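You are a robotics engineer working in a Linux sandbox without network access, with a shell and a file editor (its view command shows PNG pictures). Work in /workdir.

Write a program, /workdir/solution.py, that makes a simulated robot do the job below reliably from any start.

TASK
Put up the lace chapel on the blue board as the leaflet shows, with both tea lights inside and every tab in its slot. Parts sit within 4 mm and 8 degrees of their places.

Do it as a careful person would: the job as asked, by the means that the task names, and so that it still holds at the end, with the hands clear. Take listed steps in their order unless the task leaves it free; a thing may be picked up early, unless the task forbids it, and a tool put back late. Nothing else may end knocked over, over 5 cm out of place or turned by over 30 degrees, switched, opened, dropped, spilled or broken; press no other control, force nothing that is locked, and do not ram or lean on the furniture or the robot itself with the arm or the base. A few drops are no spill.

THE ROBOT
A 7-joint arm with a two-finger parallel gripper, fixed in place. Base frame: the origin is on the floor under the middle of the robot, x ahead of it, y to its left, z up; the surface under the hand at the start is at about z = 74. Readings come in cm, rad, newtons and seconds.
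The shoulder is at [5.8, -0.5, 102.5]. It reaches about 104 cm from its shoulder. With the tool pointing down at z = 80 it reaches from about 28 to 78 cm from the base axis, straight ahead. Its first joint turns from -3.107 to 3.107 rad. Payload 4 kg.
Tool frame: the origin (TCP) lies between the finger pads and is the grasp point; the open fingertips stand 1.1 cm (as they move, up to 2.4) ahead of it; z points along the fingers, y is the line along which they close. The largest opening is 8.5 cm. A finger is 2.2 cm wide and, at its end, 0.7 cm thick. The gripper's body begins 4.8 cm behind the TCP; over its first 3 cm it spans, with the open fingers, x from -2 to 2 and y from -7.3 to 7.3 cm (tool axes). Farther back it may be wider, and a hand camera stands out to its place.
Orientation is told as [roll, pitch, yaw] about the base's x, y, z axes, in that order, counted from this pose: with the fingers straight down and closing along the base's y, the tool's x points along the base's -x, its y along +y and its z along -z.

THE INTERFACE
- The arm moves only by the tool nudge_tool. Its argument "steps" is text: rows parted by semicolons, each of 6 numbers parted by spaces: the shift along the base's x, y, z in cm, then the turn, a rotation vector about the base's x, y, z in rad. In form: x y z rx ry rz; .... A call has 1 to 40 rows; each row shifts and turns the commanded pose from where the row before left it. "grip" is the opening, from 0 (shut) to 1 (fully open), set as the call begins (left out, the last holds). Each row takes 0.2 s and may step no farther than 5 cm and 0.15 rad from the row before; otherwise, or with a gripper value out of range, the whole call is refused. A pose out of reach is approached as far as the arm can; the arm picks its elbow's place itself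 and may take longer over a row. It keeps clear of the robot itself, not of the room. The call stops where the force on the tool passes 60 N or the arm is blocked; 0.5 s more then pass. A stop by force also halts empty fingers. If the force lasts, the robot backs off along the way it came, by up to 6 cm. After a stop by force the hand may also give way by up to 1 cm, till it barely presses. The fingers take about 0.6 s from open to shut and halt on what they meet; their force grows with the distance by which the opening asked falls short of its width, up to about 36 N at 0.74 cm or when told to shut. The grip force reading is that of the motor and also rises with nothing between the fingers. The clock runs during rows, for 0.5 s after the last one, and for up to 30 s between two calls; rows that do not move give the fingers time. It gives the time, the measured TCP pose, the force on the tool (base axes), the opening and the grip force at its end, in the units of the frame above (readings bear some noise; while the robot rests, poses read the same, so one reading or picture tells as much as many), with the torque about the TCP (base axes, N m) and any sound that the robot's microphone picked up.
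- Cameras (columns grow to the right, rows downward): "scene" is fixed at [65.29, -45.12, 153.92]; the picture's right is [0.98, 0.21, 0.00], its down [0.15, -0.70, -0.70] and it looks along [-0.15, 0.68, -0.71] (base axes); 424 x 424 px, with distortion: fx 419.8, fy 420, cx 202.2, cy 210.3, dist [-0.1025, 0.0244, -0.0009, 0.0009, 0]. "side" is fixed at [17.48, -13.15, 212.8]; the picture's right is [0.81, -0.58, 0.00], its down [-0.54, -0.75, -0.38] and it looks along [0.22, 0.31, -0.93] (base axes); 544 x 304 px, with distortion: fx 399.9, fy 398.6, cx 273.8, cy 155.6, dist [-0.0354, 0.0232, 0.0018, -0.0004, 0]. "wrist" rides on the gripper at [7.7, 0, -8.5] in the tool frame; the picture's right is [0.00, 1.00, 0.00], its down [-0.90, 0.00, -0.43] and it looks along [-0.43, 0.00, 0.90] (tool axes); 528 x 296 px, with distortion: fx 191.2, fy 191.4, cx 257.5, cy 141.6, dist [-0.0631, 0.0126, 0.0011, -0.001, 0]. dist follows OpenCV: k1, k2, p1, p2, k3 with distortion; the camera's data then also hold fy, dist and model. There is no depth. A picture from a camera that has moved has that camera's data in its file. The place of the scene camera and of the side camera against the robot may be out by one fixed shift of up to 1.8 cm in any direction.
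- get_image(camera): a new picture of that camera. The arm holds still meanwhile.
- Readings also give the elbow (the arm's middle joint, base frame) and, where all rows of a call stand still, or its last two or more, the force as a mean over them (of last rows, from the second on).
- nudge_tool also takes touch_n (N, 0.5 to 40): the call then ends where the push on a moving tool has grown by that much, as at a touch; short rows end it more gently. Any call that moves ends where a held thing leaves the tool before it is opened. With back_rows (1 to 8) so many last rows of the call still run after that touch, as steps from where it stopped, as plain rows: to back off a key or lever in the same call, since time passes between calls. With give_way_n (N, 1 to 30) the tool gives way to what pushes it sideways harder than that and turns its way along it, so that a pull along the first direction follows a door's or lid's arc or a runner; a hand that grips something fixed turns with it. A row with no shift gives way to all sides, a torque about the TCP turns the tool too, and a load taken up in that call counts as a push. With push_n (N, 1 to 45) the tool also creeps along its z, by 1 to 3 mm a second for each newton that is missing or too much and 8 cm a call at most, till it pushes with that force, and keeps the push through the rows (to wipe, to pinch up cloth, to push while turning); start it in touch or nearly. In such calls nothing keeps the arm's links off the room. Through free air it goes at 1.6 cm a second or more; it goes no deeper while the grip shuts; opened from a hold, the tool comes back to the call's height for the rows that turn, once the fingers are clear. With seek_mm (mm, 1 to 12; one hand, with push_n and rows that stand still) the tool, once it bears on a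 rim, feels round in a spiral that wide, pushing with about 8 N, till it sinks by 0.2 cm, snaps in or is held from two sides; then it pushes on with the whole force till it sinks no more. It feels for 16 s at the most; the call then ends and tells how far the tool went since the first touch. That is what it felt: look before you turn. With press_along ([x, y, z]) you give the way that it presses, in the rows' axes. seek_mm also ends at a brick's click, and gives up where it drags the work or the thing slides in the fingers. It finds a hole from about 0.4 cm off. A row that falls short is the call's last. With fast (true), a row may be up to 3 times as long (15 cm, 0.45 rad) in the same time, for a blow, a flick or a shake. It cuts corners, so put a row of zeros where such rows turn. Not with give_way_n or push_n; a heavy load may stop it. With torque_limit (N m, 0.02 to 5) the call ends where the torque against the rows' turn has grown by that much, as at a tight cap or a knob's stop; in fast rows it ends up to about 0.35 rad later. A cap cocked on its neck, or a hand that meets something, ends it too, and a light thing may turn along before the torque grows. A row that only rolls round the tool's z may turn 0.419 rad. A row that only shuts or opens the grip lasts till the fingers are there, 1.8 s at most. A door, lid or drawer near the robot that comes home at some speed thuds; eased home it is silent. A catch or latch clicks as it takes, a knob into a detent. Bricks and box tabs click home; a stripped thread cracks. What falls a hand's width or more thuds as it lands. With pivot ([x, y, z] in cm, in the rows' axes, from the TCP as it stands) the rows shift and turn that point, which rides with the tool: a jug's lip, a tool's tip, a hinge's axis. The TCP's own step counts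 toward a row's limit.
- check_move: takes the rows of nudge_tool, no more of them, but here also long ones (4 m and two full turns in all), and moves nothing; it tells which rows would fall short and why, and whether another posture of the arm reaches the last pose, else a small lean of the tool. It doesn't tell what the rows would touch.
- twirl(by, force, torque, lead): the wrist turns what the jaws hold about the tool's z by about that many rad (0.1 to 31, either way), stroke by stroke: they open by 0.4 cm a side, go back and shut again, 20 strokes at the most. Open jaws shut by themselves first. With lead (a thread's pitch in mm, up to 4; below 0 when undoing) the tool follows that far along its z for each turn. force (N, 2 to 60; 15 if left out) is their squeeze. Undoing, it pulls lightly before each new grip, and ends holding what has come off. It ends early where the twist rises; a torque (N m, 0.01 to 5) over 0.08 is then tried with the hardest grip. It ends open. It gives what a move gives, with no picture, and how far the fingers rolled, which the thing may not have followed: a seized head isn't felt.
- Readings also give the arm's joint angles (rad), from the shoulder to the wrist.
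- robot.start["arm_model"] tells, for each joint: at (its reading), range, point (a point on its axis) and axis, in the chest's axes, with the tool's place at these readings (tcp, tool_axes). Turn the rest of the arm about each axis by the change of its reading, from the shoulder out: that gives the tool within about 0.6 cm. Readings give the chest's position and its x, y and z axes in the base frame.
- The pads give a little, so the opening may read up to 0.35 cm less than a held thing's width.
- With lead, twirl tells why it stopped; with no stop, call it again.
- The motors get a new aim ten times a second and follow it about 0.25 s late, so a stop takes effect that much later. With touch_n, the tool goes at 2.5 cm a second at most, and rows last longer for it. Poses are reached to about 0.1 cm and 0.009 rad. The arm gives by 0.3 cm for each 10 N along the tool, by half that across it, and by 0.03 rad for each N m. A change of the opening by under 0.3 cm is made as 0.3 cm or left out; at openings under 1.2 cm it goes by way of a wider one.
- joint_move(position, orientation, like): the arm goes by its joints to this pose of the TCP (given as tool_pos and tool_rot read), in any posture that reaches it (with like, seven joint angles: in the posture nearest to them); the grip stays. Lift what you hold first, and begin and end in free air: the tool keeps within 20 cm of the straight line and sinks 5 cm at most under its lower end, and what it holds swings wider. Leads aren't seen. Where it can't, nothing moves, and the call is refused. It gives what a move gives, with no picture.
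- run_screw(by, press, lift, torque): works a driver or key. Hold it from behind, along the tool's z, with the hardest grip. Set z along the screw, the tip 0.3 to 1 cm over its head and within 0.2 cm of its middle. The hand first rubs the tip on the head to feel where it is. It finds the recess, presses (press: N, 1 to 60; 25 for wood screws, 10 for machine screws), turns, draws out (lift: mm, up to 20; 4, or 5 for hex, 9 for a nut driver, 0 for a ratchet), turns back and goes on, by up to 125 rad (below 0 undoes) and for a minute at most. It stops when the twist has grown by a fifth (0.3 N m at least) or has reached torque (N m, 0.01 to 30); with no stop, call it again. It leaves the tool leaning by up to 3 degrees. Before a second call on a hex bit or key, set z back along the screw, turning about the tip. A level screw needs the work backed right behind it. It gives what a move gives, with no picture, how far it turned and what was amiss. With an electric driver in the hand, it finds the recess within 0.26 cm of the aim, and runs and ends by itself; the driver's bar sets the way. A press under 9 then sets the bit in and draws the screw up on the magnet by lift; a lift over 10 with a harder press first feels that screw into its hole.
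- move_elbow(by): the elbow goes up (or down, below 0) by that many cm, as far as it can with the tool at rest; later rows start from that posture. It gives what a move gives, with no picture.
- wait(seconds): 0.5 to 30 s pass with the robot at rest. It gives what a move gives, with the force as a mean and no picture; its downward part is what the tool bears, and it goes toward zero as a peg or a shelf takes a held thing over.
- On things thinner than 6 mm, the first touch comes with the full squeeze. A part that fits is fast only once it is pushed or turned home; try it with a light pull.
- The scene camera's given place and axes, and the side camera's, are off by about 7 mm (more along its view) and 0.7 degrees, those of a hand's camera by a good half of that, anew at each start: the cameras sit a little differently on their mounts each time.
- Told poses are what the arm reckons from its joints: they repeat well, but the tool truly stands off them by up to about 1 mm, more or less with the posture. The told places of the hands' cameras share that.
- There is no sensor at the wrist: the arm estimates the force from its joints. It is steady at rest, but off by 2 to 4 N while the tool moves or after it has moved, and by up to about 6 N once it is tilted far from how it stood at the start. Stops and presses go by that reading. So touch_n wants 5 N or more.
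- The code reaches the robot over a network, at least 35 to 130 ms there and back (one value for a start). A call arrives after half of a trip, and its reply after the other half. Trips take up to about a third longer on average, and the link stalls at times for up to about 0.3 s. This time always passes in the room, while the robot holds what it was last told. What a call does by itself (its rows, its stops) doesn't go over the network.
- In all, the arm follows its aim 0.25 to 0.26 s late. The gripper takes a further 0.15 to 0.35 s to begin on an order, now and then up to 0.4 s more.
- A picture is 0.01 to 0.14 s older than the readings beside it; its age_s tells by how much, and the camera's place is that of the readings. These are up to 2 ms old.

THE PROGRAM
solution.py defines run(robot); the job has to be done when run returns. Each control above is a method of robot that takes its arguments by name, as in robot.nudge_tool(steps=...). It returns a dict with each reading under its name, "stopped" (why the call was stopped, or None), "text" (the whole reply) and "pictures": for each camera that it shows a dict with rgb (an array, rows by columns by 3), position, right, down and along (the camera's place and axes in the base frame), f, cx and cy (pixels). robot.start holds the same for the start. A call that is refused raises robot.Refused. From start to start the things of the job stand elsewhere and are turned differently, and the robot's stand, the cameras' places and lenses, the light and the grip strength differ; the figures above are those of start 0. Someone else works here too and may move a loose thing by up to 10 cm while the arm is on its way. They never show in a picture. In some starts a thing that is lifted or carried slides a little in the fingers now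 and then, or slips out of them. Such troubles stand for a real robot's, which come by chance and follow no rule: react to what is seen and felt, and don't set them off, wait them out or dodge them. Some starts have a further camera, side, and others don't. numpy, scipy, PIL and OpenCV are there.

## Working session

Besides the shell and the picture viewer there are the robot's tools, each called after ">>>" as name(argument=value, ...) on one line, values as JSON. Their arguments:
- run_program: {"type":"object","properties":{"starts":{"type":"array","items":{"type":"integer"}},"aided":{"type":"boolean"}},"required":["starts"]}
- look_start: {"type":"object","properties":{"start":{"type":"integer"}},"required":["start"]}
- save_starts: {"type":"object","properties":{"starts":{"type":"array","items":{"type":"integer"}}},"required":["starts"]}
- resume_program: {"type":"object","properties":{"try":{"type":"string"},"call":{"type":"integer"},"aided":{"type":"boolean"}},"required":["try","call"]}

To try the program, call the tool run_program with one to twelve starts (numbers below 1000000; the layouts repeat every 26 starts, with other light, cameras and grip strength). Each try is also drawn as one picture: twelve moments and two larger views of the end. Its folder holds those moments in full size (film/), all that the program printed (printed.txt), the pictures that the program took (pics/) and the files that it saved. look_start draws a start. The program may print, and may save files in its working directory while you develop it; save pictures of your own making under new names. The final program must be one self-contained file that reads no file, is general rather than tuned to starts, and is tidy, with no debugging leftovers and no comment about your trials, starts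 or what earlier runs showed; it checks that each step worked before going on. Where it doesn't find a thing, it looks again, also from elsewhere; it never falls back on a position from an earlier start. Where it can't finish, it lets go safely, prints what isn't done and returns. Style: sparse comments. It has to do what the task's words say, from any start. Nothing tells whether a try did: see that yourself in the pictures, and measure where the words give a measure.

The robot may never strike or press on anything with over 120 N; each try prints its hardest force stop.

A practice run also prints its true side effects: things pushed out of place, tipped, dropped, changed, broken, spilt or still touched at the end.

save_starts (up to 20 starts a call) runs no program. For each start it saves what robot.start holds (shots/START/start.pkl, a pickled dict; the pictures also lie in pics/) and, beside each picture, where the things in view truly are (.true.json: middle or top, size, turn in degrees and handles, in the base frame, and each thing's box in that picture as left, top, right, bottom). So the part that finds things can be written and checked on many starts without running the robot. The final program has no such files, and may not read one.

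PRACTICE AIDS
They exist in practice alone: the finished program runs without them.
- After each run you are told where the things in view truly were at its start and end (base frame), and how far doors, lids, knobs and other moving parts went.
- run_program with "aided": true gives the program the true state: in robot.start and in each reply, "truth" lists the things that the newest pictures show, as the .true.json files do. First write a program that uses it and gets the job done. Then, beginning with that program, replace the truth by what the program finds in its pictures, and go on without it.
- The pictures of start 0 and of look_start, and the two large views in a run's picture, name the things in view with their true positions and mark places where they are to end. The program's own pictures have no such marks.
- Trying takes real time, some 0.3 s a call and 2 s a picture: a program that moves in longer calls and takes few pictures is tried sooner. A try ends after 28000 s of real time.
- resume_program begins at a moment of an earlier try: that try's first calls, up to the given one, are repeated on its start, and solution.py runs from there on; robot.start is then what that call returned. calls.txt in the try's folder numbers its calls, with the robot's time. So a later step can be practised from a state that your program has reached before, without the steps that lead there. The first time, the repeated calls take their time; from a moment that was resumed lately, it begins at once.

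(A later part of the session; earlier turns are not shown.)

```bash
cd /workdir && ls && wc -l src/*.py && cat mk.py && cat x/slip.py && ls runs | tail -30
```

```text
T5.pkl
ba.py
body.py
cc.py
cs.py
dd.py
dev.py
e1.py
e2.py
e3.py
e4.py
ed.py
ev.py
found.pkl
lg.py
lib.py
mk.py
mont.py
nd.py
o1.txt
o2.txt
pg.py
pics
pr.py
pv.py
rs.py
runs
shots
sm.py
solution.py
sq.py
src
src_bak1
src_bak2
src_bak3
ss.py
start0
sv.py
t1.py
t10.py
t11.py
t12.py
t13.py
t14.py
t2.py
t3.py
t4.py
t5.py
t6.py
t7.py
t8.py
t9.py
v
x
xlib.py
  355 src/10_model.py
  284 src/20_vision.py
  224 src/25_fallen.py
   76 src/30_arm.py
  784 src/40_job.py
   37 src/85_debug.py
   18 src/90_wrap.py
 1778 total
import sys,glob,pickle
s=''.join(open(f).read() for f in sorted(glob.glob('src/*.py')))
a=[x for x in sys.argv[1:] if not x.endswith('.py')]
if a:
    st=pickle.load(open(f'runs/{a[0]}/states.pkl','rb')); n=int(a[1])
    s+=f"\nSTATE['n']={n}\nJob.survey=lambda job: restore(job,{st[n]!r})\n"
for x in sys.argv[1:]:
    if x.endswith('.py'): s+=open(x).read()
compile(s,'s','exec'); open('solution.py','w').write(s)

_H=dict(done=set(),rng=None,rows=None,count=3,kinds=None)
def hook(job):
    part=job.held
    if _H['rng'] is None:
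        _H['rng']=rng=np.random.default_rng(int(abs(job.board.pose[0,3])*1e6)); _H['job']=job
        pool=[t for t in job.things+[part] if t.kind in (_H['kinds'] or set(HEIGHT)-{'tea light'})]
        _H['targets']=[pool[i] for i in rng.permutation(len(pool))[:_H['count']]]
    if part in _H['targets']:
        _H['targets'].remove(part)
        _H['rows']=int(_H['rng'].choice([1,3,4,5,6,7,8,10,11,12,14,16,18,21,24,31,40,55]))
_get=Spy.__getattr__
def _nudge(s,**k):
    f=_get(s,'nudge_tool'); job=_H.get('job')
    if _H['rows'] is None: return f(**k)
    rows=k['steps'].split(';')
    if not job.held or 'touch_n' in k: _H['rows']=min(_H['rows'],len(rows)//2)
    if len(rows)<=_H['rows']:
        _H['rows']-=len(rows); return f(**k)
    n,_H['rows']=_H['rows'],None
    if not job.held: return f(**k)
    if n: f(**{**k,'steps':';'.join(rows[:n])})
    out=f(steps=';'.join(rows[n:n+3]),grip=min(1,(job.grip.width+1.2)/8.5))
    out=f(steps='0 0 0 0 0 0;0 0 0 0 0 0',grip=0)
    trace('FORCED',job.held.kind,out['tool_pos'],out['grip_width'])
    if out['grip_width']<0.1: out['stopped']='the held thing left the tool'
    else: out['stopped']='left the tool in part'
    return out
Spy.nudge_tool=_nudge
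def _build(job):
    for kinds in STEPS:
        try: job.complete(kinds)
        except Trouble as t:
            trace('GAVE UP',t); print('GAVE UP',t)
            job.things=[p for p in job.things if not p.astray]
Job.build=_build
020_start13
020_start6
021_start10
021_start13
021_start5
021_start8
022_start100
022_start101
022_start102
022_start103
022_start104
022_start105
022_start106
022_start107
022_start108
022_start109
022_start110
022_start111
023_start112
023_start113
023_start114
023_start115
023_start116
023_start117
023_start118
023_start119
023_start120
023_start121
023_start122
023_start123
```

```bash
cd /workdir && cat src/30_arm.py
```

```text
# ---------------------------------------------------------------- moving

class Arm:
    def __init__(self, robot):
        self.robot, self.mount, self.load_width = robot, np.eye(4), 0
        self.take(robot.start)
        self.aim = self.pose

    def take(self, reply):
        self.pose = shift(reply['tool_pos']) @ turn(Rotation.from_euler('xyz', reply['tool_rot']).as_rotvec()) @ DOWN
        self.force, self.opening = np.array(reply['force'], float), reply['grip_width']
        self.angles = np.array(reply['joint angles'])

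    def look(self):
        return View(self.robot.get_image(camera='wrist')['pictures']['wrist'], self.opening, self.mount)

    def unwind(self, T):
        """Goes to a pose by the joints, so that the elbow ends up."""
        orientation = Rotation.from_matrix((T @ DOWN)[:3, :3]).as_euler('xyz')
        self.take(self.robot.joint_move(position=T[:3, 3].tolist(), orientation=orientation.tolist(),
                                        like=np.insert(joints(T)[0], 2, 0).tolist()))
        self.aim = self.pose

    def lift_elbow(self):
        if abs(self.angles[2]) > 0.5:
            self.take(self.robot.move_elbow(by=30))
            self.aim = self.pose

    def follow(self, path, pace=4.5, opening=None, touch=None, free=True):
        """Moves through the poses, by at most `pace` a row; tells whether a touch ended the move."""
        rows = []
        for A, B in zip([self.aim] + path, path):
            step = gap(A, B)
            count = max(1, int(np.ceil(max(norm(step[:3]) / pace, norm(step[3:]) / 0.14))))
            rows += [step / count] * count
        options = {} if opening is None else {'grip': opening / 8.5}
        if touch:
            options['touch_n'] = touch
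        for chunk in np.array_split(rows, (len(rows) + 39) // 40):
            reply = self.robot.nudge_tool(steps='; '.join(' '.join(f'{v:.5f}' for v in row) for row in chunk), **options)
            self.take(reply)
            reason = reply['stopped'] or ('out of reach' in reply['text'] and 'a pose was out of reach')
            if self.load_width and self.opening < 0.4 * self.load_width:
                reason = 'the part left the tool'
            if reason:
                self.aim = self.pose
                if 'left the tool' in reason and not self.load_width:
                    return self.follow(path, pace, opening, touch, free)
                if 'as was asked' in reason:
                    return True
                raise (Dropped if 'left the tool' in reason else Trouble)(reason.split(';')[0])
        error = gap(path[-1], self.pose)
        self.aim = moved(path[-1], error * (0 if not free else 1 if norm(error[:3]) > 0.5 else 0.2))
        return False

    def grip(self, opening):
        self.follow([self.aim] * 3, opening=opening, free=False)

    def steer(self, goal, point):
        """The aim that brings a point of the tool over its place at `goal`, allowing for the arm's present error."""
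        error = carry(self.aim, point) - carry(self.pose, point)
        return shift(np.clip(error, -0.12, 0.12) * [0.8, 0.8, 0]) @ goal

    def press(self, goal, point, beyond=0.35):
        """Sinks in small steps till something bears the tool; gives the height that is left over the goal."""
        rest, height = self.force[2], self.aim[2, 3] - goal[2, 3]
        while height > -beyond:
            height -= 0.2
            self.follow([self.steer(raised(goal, height), point)], free=False)
            lag, push = self.pose[2, 3] - self.aim[2, 3], self.force[2] - rest
            trace('   h %.2f lag %.2f push %.1f err' % (height, lag, push), np.round(carry(self.pose, point) - carry(goal, point), 2)[:2])
            if push > 8 or (push > 3 and lag > 0.2) or lag > 0.35:
                break
        return self.pose[2, 3] - goal[2, 3]
```

```bash
cd /workdir && sed -n 1,400p src/40_job.py
```

```text
# ---------------------------------------------------------------- choosing grasps

# The tool's pose in the held part's frame, the widths shut and open, how far the hand comes and goes along its
# fingers, a cost, and where the hand stands as it shuts, if the part only then swings into that pose.
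Grip = namedtuple('Grip', 'pose width opening run cost onset', defaults=(0, 0, np.eye(4)))
SCOOP_LEANS = (0, 0.45, -0.45)


def jaw(kind):
    """A part's width between the pads, and the opening that goes round it."""
    return {'tea light': (3.55, 5.2), 'spire': (1.45, 3.2)}.get(kind, (THICK, 1.3))


def symmetries(kind):
    count = {'tea light': 16, 'spire': 4}.get(kind, 2)
    return np.array([turn(2 * PI * i / count * Z) for i in range(count)])


@lru_cache(None)
def grasps(kind):
    """Tool poses in a part's frame, and a cost for each."""
    poses, costs = [], []
    for lean in np.radians([*np.arange(-45, 46, 7.5), -3.5, 3.5]):
        dip = 1.1 * abs(np.sin(lean))
        if kind == 'tea light':
            tips = [(-np.sin(lean), 0.55 + dip, 0, 0)]
        elif kind == 'spire':
            tips = [(-0.8 * np.sin(lean), 6.9 + 0.4 * dip, yaw, 0) for yaw in np.arange(0.5, 4) * PI / 8]
        elif kind == 'roof':
            tips = [(-np.sin(lean), 5.05 + dip, 0, 0)]
        else:
            offsets = {'long wall': (0, 1.5, 3), 'fence': (0, 0.8, 1.6), 'fir': (0, 0.5, 1)}.get(kind, (0, 1))
            tips = [(x - 1.3 * np.sin(lean), max(HEIGHT[kind] - depth, TAB + 0.45 + dip), 0,
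                     0.6 * abs(x) + 1.5 * (3.9 - depth))
                    for x in {sign * x for x in offsets for sign in (1, -1)} for depth in (3.9, 3.2, 2.5, 1.8)]
        for x, z, yaw, cost in tips:
            G = turn(yaw * Z) @ shift([x, 0, z]) @ turn(lean * Y) @ DOWN @ shift(-tip_length(jaw(kind)[0]) * Z)
            inside = carry(inv(G), cloud(kind))
            if (inside[:, 2] > -3.5 - np.clip(abs(inside[:, 0]) - 2.5, 0, 4)).all():
                poses.append(G)
                costs.append(cost + 2 * abs(lean) + 2 * lean ** 2)
    return np.array(poses), np.array(costs)


def crowding(room):
    return 2 * np.maximum(0, 1.2 - room) ** 2 + 60 * np.maximum(0, 0.4 - room)


class Access:
    """What it costs to have the hand at one place in each grasp, depending on which neighbours stand there."""

    def __init__(self, spot, fixed, changing):
        self.poses = spot.pose @ symmetries(spot.kind)[:, None] @ grasps(spot.kind)[0]
        self.shape, poses = self.poses.shape[:2], self.poses.reshape(-1, 4, 4)
        corners = np.array([(10.2, 0, -9, 1), (8.5, 0, -14.4, 1), (-6.5, 0, -8.4, 1)])
        self.base = (20 * np.maximum(0, np.maximum(strain(poses), strain(raised(poses, 5))))
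                     + 0.3 * np.maximum(0, strain(raised(poses, 15))) + awkwardness(poses)
                     + 10 * np.maximum(0, TABLE + DECK + 1.5 - (poses[:, 2] @ corners.T).min(1)))
        usable = self.base < self.base.min() + 40

        def room(thing):
            points = carry(thing.pose, cloud(thing.kind))
            points = points[norm((points - spot.pose[:3, 3])[:, :2], axis=1) < 25]
            if thing.kind == 'spire':
                points = np.concatenate([points - d * Z for d in range(0, 9)])
            distances = np.zeros(len(poses))
            distances[usable] = clearance(poses[usable], jaw(spot.kind)[1], points)
            return distances - (thing.kind == 'leaflet')

        self.room = np.min([room(thing) for thing in fixed if thing is not spot.root], 0)
        self.rooms = {thing: room(thing) for thing in changing if thing is not spot}
        self.costs = lru_cache(None)(self.costs)

    def costs(self, present):
        room = np.min([self.room] + [self.rooms[thing] for thing in present if thing in self.rooms], 0)
        return (self.base + crowding(room)).reshape(self.shape)


def plan(parts, seats, fixed):
    """The next transfer in the easiest order for a step: the part, the grip, its seat and its turn there."""
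    picks = {part: Access(part, fixed, parts) for part in parts}
    puts = {seat: Access(seat, fixed + parts, seats) for seat in seats}

    @lru_cache(None)
    def best(left, filled):
        options = []
        for part, seat in product(parts, seats):
            if part in left and seat not in filled and part.kind == seat.kind:
                pick, put = picks[part].costs(left), puts[seat].costs(filled)
                total = pick.min(0) + put.min(0) + grasps(part.kind)[1]
                g = total.argmin()
                first, second = symmetries(part.kind)[[pick[:, g].argmin(), put[:, g].argmin()]]
                grip = Grip(first @ grasps(part.kind)[0][g], *jaw(part.kind), cost=total[g])
                neighbours = sum(norm(other.pose[:3, 3] - part.pose[:3, 3]) < 4 for other in [*left, *fixed]
                                 if other.kind in PANELS) - 1
                options.append((total[g] + 2 * (neighbours > 1) + best(left - {part}, filled | {seat})[0],
                                part, grip, seat, second @ first.T))
        return min(options, key=lambda option: option[0], default=(0,))

    trace('plan cost %.1f' % best(frozenset(parts), frozenset())[0])
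    return best(frozenset(parts), frozenset())[1:]


def pinches(kind):
    """Grips across a panel's edges, from every side, to several depths, and also a little askew."""
    pad = np.array(list(product(np.linspace(-1.1, 1.1, 45), [0], np.linspace(-2.2, 0, 45))))
    styles = [(0.2, 0), (0.4, 0), (0.7, 0), (1.1, 0), (0.2, 0.22), (0.2, -0.22)]
    for (width, spot), angle, (depth, skew) in product(PINCHES[kind], np.radians(np.arange(9, 360, 18)), styles):
        frame = shift([spot, 0, HEIGHT[kind] / 2]) @ turn(PI / 2 * Y) if kind == 'long wall' else shift(spot * Z)
        R = turn(angle * X) @ turn(PI / 2 * Z) @ DOWN
        levels = pad @ R[1, :3] * np.sign(R[1, 2])
        contact = pad[abs(levels.max() - levels - depth - abs(skew) * width / 2 + 0.07) < 0.08].mean(0)
        G = frame @ turn(skew * Z) @ shift(0.07 * np.sign(R[1, 2]) * Y) @ R @ shift(-tip_length(width) * Z - contact)
        if clearance(G, width + 1.4, cloud(kind))[0] > 0.3 and abs(R[1, 2]) > 3 * abs(skew):
            yield Grip(G, width, width + 1.4, 5, 4 + 0.4 * norm(frame[:3, 3] - middle(kind)) + 15 * abs(skew)
                       + (2.7 - 1.5 * R[1, 2] ** 2) / depth + 20 * (kind == 'fir' and spot == TAB))


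def scoops(kind):
    """Grips by the faces with the fingers aslant to them, one finger reaching under the panel's end."""
    tip = tip_length(THICK)
    for lean, depth, slant in product(SCOOP_LEANS, (1.1, 1.7), (-0.62, -0.35, 0.35, 0.62)):
        reach = outline(kind) @ turn(lean * Y)[:3, 2]
        end = outline(kind)[reach > reach.max() - 0.01].mean(0)
        edge, aside = (tip - depth) * Z, depth * np.tan(slant) / 2 + 0.15 * np.sign(slant)
        yield Grip(shift(end) @ turn(lean * Y) @ DOWN @ shift(-edge), THICK, 2.5, 5, 11 - 3 * depth + 4 * abs(slant),
                   shift(edge) @ turn(slant * X) @ shift(aside * Y - edge))


@lru_cache(None)
def rescue_grips(kind):
    """Grips for a part in any attitude."""
    width, opening = jaw(kind)
    tip, usual = shift(tip_length(width) * Z), list(zip(*grasps(kind)))
    if kind in PANELS:
        half = np.array(PANELS[kind])
        for side, lean, z, depth in product((1, -1), (0.78, 1), np.arange(2.6, HEIGHT[kind] - 0.8), (1.2, 2)):
            x = np.interp(z + 0.5, half[:, 1], half[:, 0]) - depth
            usual.append((shift([side * x, 0, z]) @ turn(side * lean * Y) @ DOWN @ inv(tip), 9 - 1.5 * depth))
        for side in (1, -1):
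            usual.append((shift([side * max(0, half[-1, 0] - 0.7), 0, HEIGHT[kind] - 2]) @ DOWN @ inv(tip), 7))
    else:
        usual += [(G @ tip @ turn(lean * Y) @ inv(tip) @ shift(-0.6 * Z), cost + 3)
                  for G, cost in usual for lean in (-0.2, 0.2) if G[2, 2] > -0.8]
        if kind == 'tea light':
            usual += [(shift(1.8 * Z) @ DOWN @ G, cost) for G, cost in usual]
    grips = [Grip(G, width, opening, 5, cost) for G, cost in usual]
    return grips + [*scoops(kind), *pinches(kind)] if kind in PANELS else grips


def effort(poses, width, opening, things):
    """What it costs to take or leave a part at each of these poses, coming and going along the fingers."""
    stages = [poses @ shift(-d * Z) for d in (0, 2.5, 5)]
    stages += [raised(stages[-1], 5), raised(poses, 3)]
    tilt = np.arccos(np.clip(-poses[:, 2, 2], -1, 1))
    plates = [thing for thing in things if thing.kind in PLATES]
    floor = np.min([headroom(poses, size, plates) for size in (width, opening)], 0)
    costs = (20 * np.max([strain(stage).clip(0) for stage in stages], 0) + awkwardness(poses)
             + 2 * tilt ** 2 + 100 * (tilt > 1.25) - 300 * floor.clip(None, 0))
    usable = costs < 60
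    points = clouds([thing for thing in things if thing.kind not in PLATES])
    points = points[norm(points - poses[:, :3, 3].mean(0), axis=1) < 14 + 2.5 * (points[:, 2] - TABLE)]
    costs[usable] += crowding(np.min([clearance(stage[usable], opening, points) for stage in stages]
                                     + [clearance(poses[usable], width, points)], 0))
    return np.where(usable, costs, 1000)


def efforts(kind, T, grips, things, taking):
    """The effort for a part at one pose, for each of its turns and each grip."""
    blocks = []
    for (width, opening), group in groupby(grips, itemgetter(1, 2)):
        tools = T @ symmetries(kind)[:, None] @ [grip.pose @ grip.onset if taking else grip.pose for grip in group]
        opening = opening if taking else loosened(width, opening)
        blocks.append(effort(tools.reshape(-1, 4, 4), width, opening, things).reshape(tools.shape[:2]))
    return np.concatenate(blocks, 1)


def loosened(width, opening):
    return 1.3 if width == THICK else opening


def overhangs(kind, things):
    """Places on the decks where a panel can lie with its end over the edge, ready to be scooped."""
    tree, grips, options = KDTree(clouds([thing for thing in things if thing.kind not in PLATES])), [*scoops(kind)], []
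    for plate, side, lean in product([thing for thing in things if thing.kind in PLATES], range(4), SCOOP_LEANS):
        out, half = np.roll(PLATES[plate.kind], side)
        lying = turn(PI / 2 * Z) @ turn(PI / 2 * X) @ turn(-lean * Y) @ shift(-middle(kind))
        inset = max(0.6, carry(lying, outline(kind))[:, 0].max() - 2.6)
        for along in np.linspace(2.5 - half, half - 2.5, int(half)):
            place = Thing('deck', turn(side * PI / 2 * Z) @ shift([out - inset, along, DECK + THICK / 2]) @ lying, plate)
            if tree.query(carry(place.pose, cloud(kind)))[0].min() > 1:
                cost = (efforts(kind, place.pose, grips, things, True) + [grip.cost for grip in grips]).min()
                options.append((cost - 0.3 * min(8, tree.query(carry(place.pose, middle(kind)))[0]), place))
    chosen = []
    for cost, place in sorted(options, key=itemgetter(0)):
        if cost < 60 and all(apart(kind, place.pose, other.pose) > 5 for other in chosen):
            chosen.append(place)
    return chosen[:10]


def plan_rescue(part, rests, things, shunned):
    """The first transfer in the easiest chain that takes a part to a seat of its own, by way of other resting places.
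    Each rest is a place and what it costs to end there; the shunned tool poses have been tried."""
    kind, turns, grips = part.kind, symmetries(part.kind), rescue_grips(part.kind)
    own = np.array([grip.cost for grip in grips])
    loose = np.array([grip.width != THICK for grip in grips]) * (1000 if kind == 'fir' else 30)
    tools = part.pose @ turns[:, None] @ [grip.pose for grip in grips]
    start = efforts(kind, part.pose, grips, things, True) + own
    start += sum(8 * (norm(tools - T, axis=(2, 3)) < 1.2) for T in shunned)
    leave = np.array([efforts(kind, raised(place.pose, 0.9 * (place.kind == 'deck')), grips, things, False)
                      + loose * (place.kind in PANELS) for place, _ in rests])
    values = np.array([value for _, value in rests], float)
    onward = (leave.min(1) + values[:, None]).min(0) + own
    for r in np.flatnonzero(np.isinf(values)):
        values[r] = 6 + (efforts(kind, rests[r][0].pose, grips, things, True) + onward).min()
    total = start.min(0) + leave.min(1) + values[:, None]
    r, g = np.unravel_index(total.argmin(), total.shape)
    trace('RESCUE cost %.1f = pick %.1f (own %.1f) put %.1f then %.1f' % (total[r, g], start[:, g].min(), own[g], leave[r, :, g].min(), values[r]), 'w', grips[g][1:3], 'at', grips[g].pose[:3, 3].round(1), 'dir', grips[g].pose[:3, 2].round(2), 'to', rests[r][0].kind, rests[r][0].root.kind)
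    first, second = turns[start[:, g].argmin()], turns[leave[r, :, g].argmin()]
    return grips[g]._replace(pose=first @ grips[g].pose, cost=total[r, g]), rests[r][0], second @ first.T


def plan_push(part, things, area):
    """The cost and the two ends of a stroke with shut fingers that shoves a part to where it is easier to take."""
    body, centre = carry(part.pose, cloud(part.kind)), carry(part.pose, middle(part.kind))
    plates, options = [thing for thing in things if thing.kind in PLATES], [(np.inf,)]
    level = unit(np.cross(part.pose[:3, 1] + 0.1 * part.pose[:3, 2], Z))
    grips = rescue_grips(part.kind)
    for way, length in product([level, -level, np.cross(level, Z), np.cross(Z, level)], (2, 3.6)):
        pushed = shift(length * way) @ part.pose
        swept = np.linspace(body, body + length * way, 30)
        free = np.array([outside(piece, swept) for thing in things for piece in thing.bodies])
        if ((free[:, 0] > 0.3) & (free.min(1) < -0.03)).sum() > 3 or outside(area, (centre + length * way)[:2]) > -1:
            continue
        lane = body[abs((body - centre) @ np.cross(way, Z)) < 0.8]
        spot = centre + (((lane - centre) @ way).min() - 1.9) * way + max(TABLE + 0.03 - centre[2], -1) * Z
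        starts = np.array([shift(spot) @ flat(0, 0, np.arctan2(way[1], way[0]) + quarters * PI / 2) @ DOWN
                           @ shift(-tip_length(0) * Z) for quarters in range(4)])
        stroke = np.array([shift(d * way) @ starts for d in np.linspace(0, length + 1, 4)])
        while headroom(stroke[:, 0], 0, plates).min() < 0.15:
            stroke = raised(stroke, 0.04)
        if stroke[0, 0, 2, 3] - tip_length(0) < lane[:, 2].max():
            costs = np.max([effort(poses, 0, 0, things) for poses in stroke], 0)
            after = efforts(part.kind, pushed, grips, things, True) + [grip.cost for grip in grips]
            options.append((costs.min() + after.min() + length, *stroke[[0, -1], costs.argmin()]))
            trace('   push', way.round(2), length, 'cost %.1f then %.1f' % (costs.min(), after.min()))
    return min(options, key=itemgetter(0))


# ---------------------------------------------------------------- the job

WANTED = [('board', 1, 0.55), ('narrow rack', 1, 0.6), ('wide rack', 1, 0.6), ('roof', 1, 0.55), ('spire', 1, 0.62),
          ('tea light', 2, 0.72)]
OVERVIEWS = [[(70, 30, 30), (20, 30, 30), (-30, 30, 30), (-45, 38, 50), (-10, 38, 50), (25, 38, 50), (60, 38, 50)],
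             [(85, 30, 40), (45, 50, 55), (45, 25, 26), (5, 50, 55), (-5, 25, 26), (-30, 50, 55), (-65, 30, 40)]]


def offsets(grip):
    """Where else to try a slot, along and across it, the likeliest first."""
    doubt = np.array((0.06, 0.06) if not grip.run else (0.15, 0.05) if grip.width == THICK else (0.05, 0.2))
    grid = 0.09 * np.array(list(product(range(-6, 7), repeat=2)))
    odds = norm(grid / doubt, axis=1)
    return [(0, 0)] + [grid[i] for i in np.argsort(odds, kind='stable')[1:] if odds[i] < 3.1]


def overview(azimuth, tilt, radius=42):
    return (shift(SHOULDER) @ turn(np.radians(azimuth) * Z) @ shift([radius, 0, 26]) @ turn(-np.radians(tilt) * Y)
            @ turn(PI * Z) @ DOWN @ shift(-CAMERA))


def viewpoints(point, obstacles, count, distance=26):
    """Tool poses that show a point from directions as unlike each other as the arm and the room allow."""
    azimuth = np.arctan2(point[1], point[0] - SHOULDER[0])
    ways = np.concatenate([circle(np.sin(a), np.cos(a), 12) for a in np.radians([3, 25, 40, 52])])
    hands = np.array([turn(azimuth * Z) @ turn(-tilt * Y) @ turn((PI + spin) * Z) @ DOWN @ shift(-CAMERA)
                      for spin in (0, 0.8, -0.8, 1.6, -1.6) for tilt in (0, 0.35, 0.7, -0.3)])
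    poses = (np.array([shift(point + distance * way) for way in ways])[:, None] @ hands).reshape(-1, 4, 4)
    x, y, z = (inv(poses @ LENS) @ np.r_[point, 1])[:, :3].T
    poses = poses[(abs(x) < 0.9 * z) & (abs(y + 0.3 * z) < 0.22 * z) & (strain(poses) < -0.5)]
    poses = poses[clearance(poses, 5.2, obstacles) > 3]
    if not len(poses):
        return []
    eyes, chosen = (poses @ LENS)[:, :3, 3], [0]
    while len(chosen) < count:
        chosen.append(norm(eyes[:, None] - eyes[chosen], axis=-1).min(1).round(1).argmax())
    return [poses[i] for i in [0] + sorted(set(chosen) - {0}, key=lambda i: joints(poses[i])[0][5])]


def low_way(poses, hold, things, area):
    """Bends a way round or closely over the things, so that a tea light carried along it cannot fall far."""
    points, ends = clouds(things), (np.array(poses)[[0, -1]] @ hold)[:, :3, 3]
    grid = KDTree(np.mgrid[-10:100:1.5, -90:90:1.5].reshape(2, -1).T)
    tops = np.array([points[near, 2].max(initial=TABLE + DECK) - TABLE
                     for near in KDTree(points[:, :2]).query_ball_point(grid.data, 4.3)])
    beyond = abs(norm(grid.data - SHOULDER[:2], axis=1) - 50) - 20
    toll = 1 + (tops - 5).clip(0) ** 2 + 4 * (outside(area, grid.data) + 1).clip(0) ** 2 + beyond.clip(0) ** 2
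    first, *cells = grid.query(ends[:, :2])[1]
    before = dijkstra(grid.sparse_distance_matrix(grid, 3.5).multiply(toll).tocsr(), True, first, True)[1]
    while cells[0] != first:
        cells.insert(0, before[cells[0]])
    spots, path = [ends[0, :2], *grid.data[cells[1:-1]], ends[1, :2]], []
    for spot, i in zip(spots, np.linspace(0, len(poses) - 1, len(spots)).round().astype(int)):
        T = shift(np.r_[spot, TABLE + DECK + 2] - (poses[i] @ hold)[:3, 3]) @ poses[i]
        options = np.array([raised(T, h) for h in np.arange(0, 12, 0.25)])
        under = points[norm(points[:, :2] - spot, axis=1) < 3.4, 2].max(initial=TABLE)
        clear = (clearance(options, 3.55, points) > 1) & ((options @ hold)[:, 2, 3] > under + 1.1) & (strain(options) < 0.5)
        if not clear.any():
            return None
        path.append(options[clear.argmax()])
    return [raised(T, max(A[2, 3], B[2, 3]) - T[2, 3]) for A, B in zip(path, path[1:]) for T in (A, B)]


class Job:
    def __init__(self, robot):
        self.arm = Arm(robot)
        self.things, self.first_views = [], []
        self.board = self.area = None
        self.held = self.hold = self.grip = None

    def occupant(self, seat):
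        return next((thing for thing in self.things if thing.base is seat), None)

    def empty_slots(self, plate):
        return [seat for seat in plate.seats if seat.kind in PANELS and not self.occupant(seat)]

    def room_along(self, path, points):
        room = min(clearance(path, 5.2, points).min(), headroom(np.array(path), 5.2, []).min())
        if self.held:
            body = cloud(self.held.kind)
            low, high = body.min(0) - 2.5 * Z, body.max(0)
            for T in path:
                local = carry(inv(T @ self.hold), points)
                room = min(room, norm(local - np.clip(local, low, high), axis=1).min(),
                           carry(T @ self.hold, body)[:, 2].min() - TABLE)
        return room

    def go_over(self, goal, above=0, opening=None):
        """Rises, and crosses to a pose over the goal; gives the way down from there."""
        points, start, routes = clouds(self.things), self.arm.aim, []
        if self.held and self.held.kind == 'tea light':
            path = low_way([start] + swing(start, goal, self.arm.angles[4:]) + [goal], self.hold, self.things, self.area)
            trace('low way', path and np.round([(T @ self.hold)[2, 3] - TABLE for T in path[::2]], 1))
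            if path:
                down = column(goal, max(path[-1][2, 3], goal[2, 3] + min(above, 4)))[::-1]
                self.arm.follow(path + down[:1])
                return down
        for top in np.arange(max(goal[2, 3] + above, TABLE + 18), max(goal[2, 3] + above + 1, TABLE + 50), 2):
            up, down = column(start, top), column(goal, top)[::-1]
            across = [up[-1]] + swing(up[-1], down[0], self.arm.angles[4:]) + [down[0]]
            routes.append((self.room_along(across, points), up[1:-1] + across, down))
            if routes[-1][0] > 2.5:
                break
        room, path, down = max(routes, key=lambda route: route[0])
        trace('go over z %.1f room %.1f strain %.1f' % (down[0][2, 3], room, strain(np.array(path + down)).max()))
        self.arm.follow(path)
        self.arm.lift_elbow()
        if opening is not None and abs(opening - self.arm.opening) > 0.2:
            self.arm.grip(opening)
        return down

    def descend(self, down, height):
        """Follows a way down to a height over its end."""
        end = column(down[-1], down[-1][2, 3] + height)[-1]
        self.arm.follow([T for T in down if end[2, 3] + 0.5 < T[2, 3] < self.arm.aim[2, 3]] + [end])

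    def survey(self):
        arm, views, calibrated = self.arm, [], False
        for stations in OVERVIEWS:
            views += self.look_round(stations)
            missing = self.identify(views)
            if self.board and not calibrated:
                calibrated = any(self.calibrate() for _ in range(3))
                for view in views:
                    view.pose = view.told @ arm.mount
                missing = self.identify(views, [self.board] * calibrated)
            if calibrated and not missing:
                break
        else:
            raise Trouble('not found: ' + ', '.join(missing or ["the board's slots"]))
        for rack in [thing for thing in self.things if thing.seats and thing is not self.board]:
            self.inspect(rack, views)
        self.mark_area()
        self.first_views = views
        for kind in HEIGHT:
            mark_evidence(views, kind, self.things)

    def mark_area(self):
        """Notes the stretch of table on which the things of the job stand."""
        near = [thing for thing in self.things
                if thing.kind != 'leaflet' or norm(thing.pose[:3, 3] - self.board.pose[:3, 3]) < 40]
        points = clouds(near)[:, :2]
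        self.area = points[ConvexHull(points).vertices]

    def look_round(self, stations):
        views = []
        self.arm.follow(column(self.arm.aim, TABLE + 38), opening=0)
        for station in stations:
            with suppress(self.arm.robot.Refused):
```

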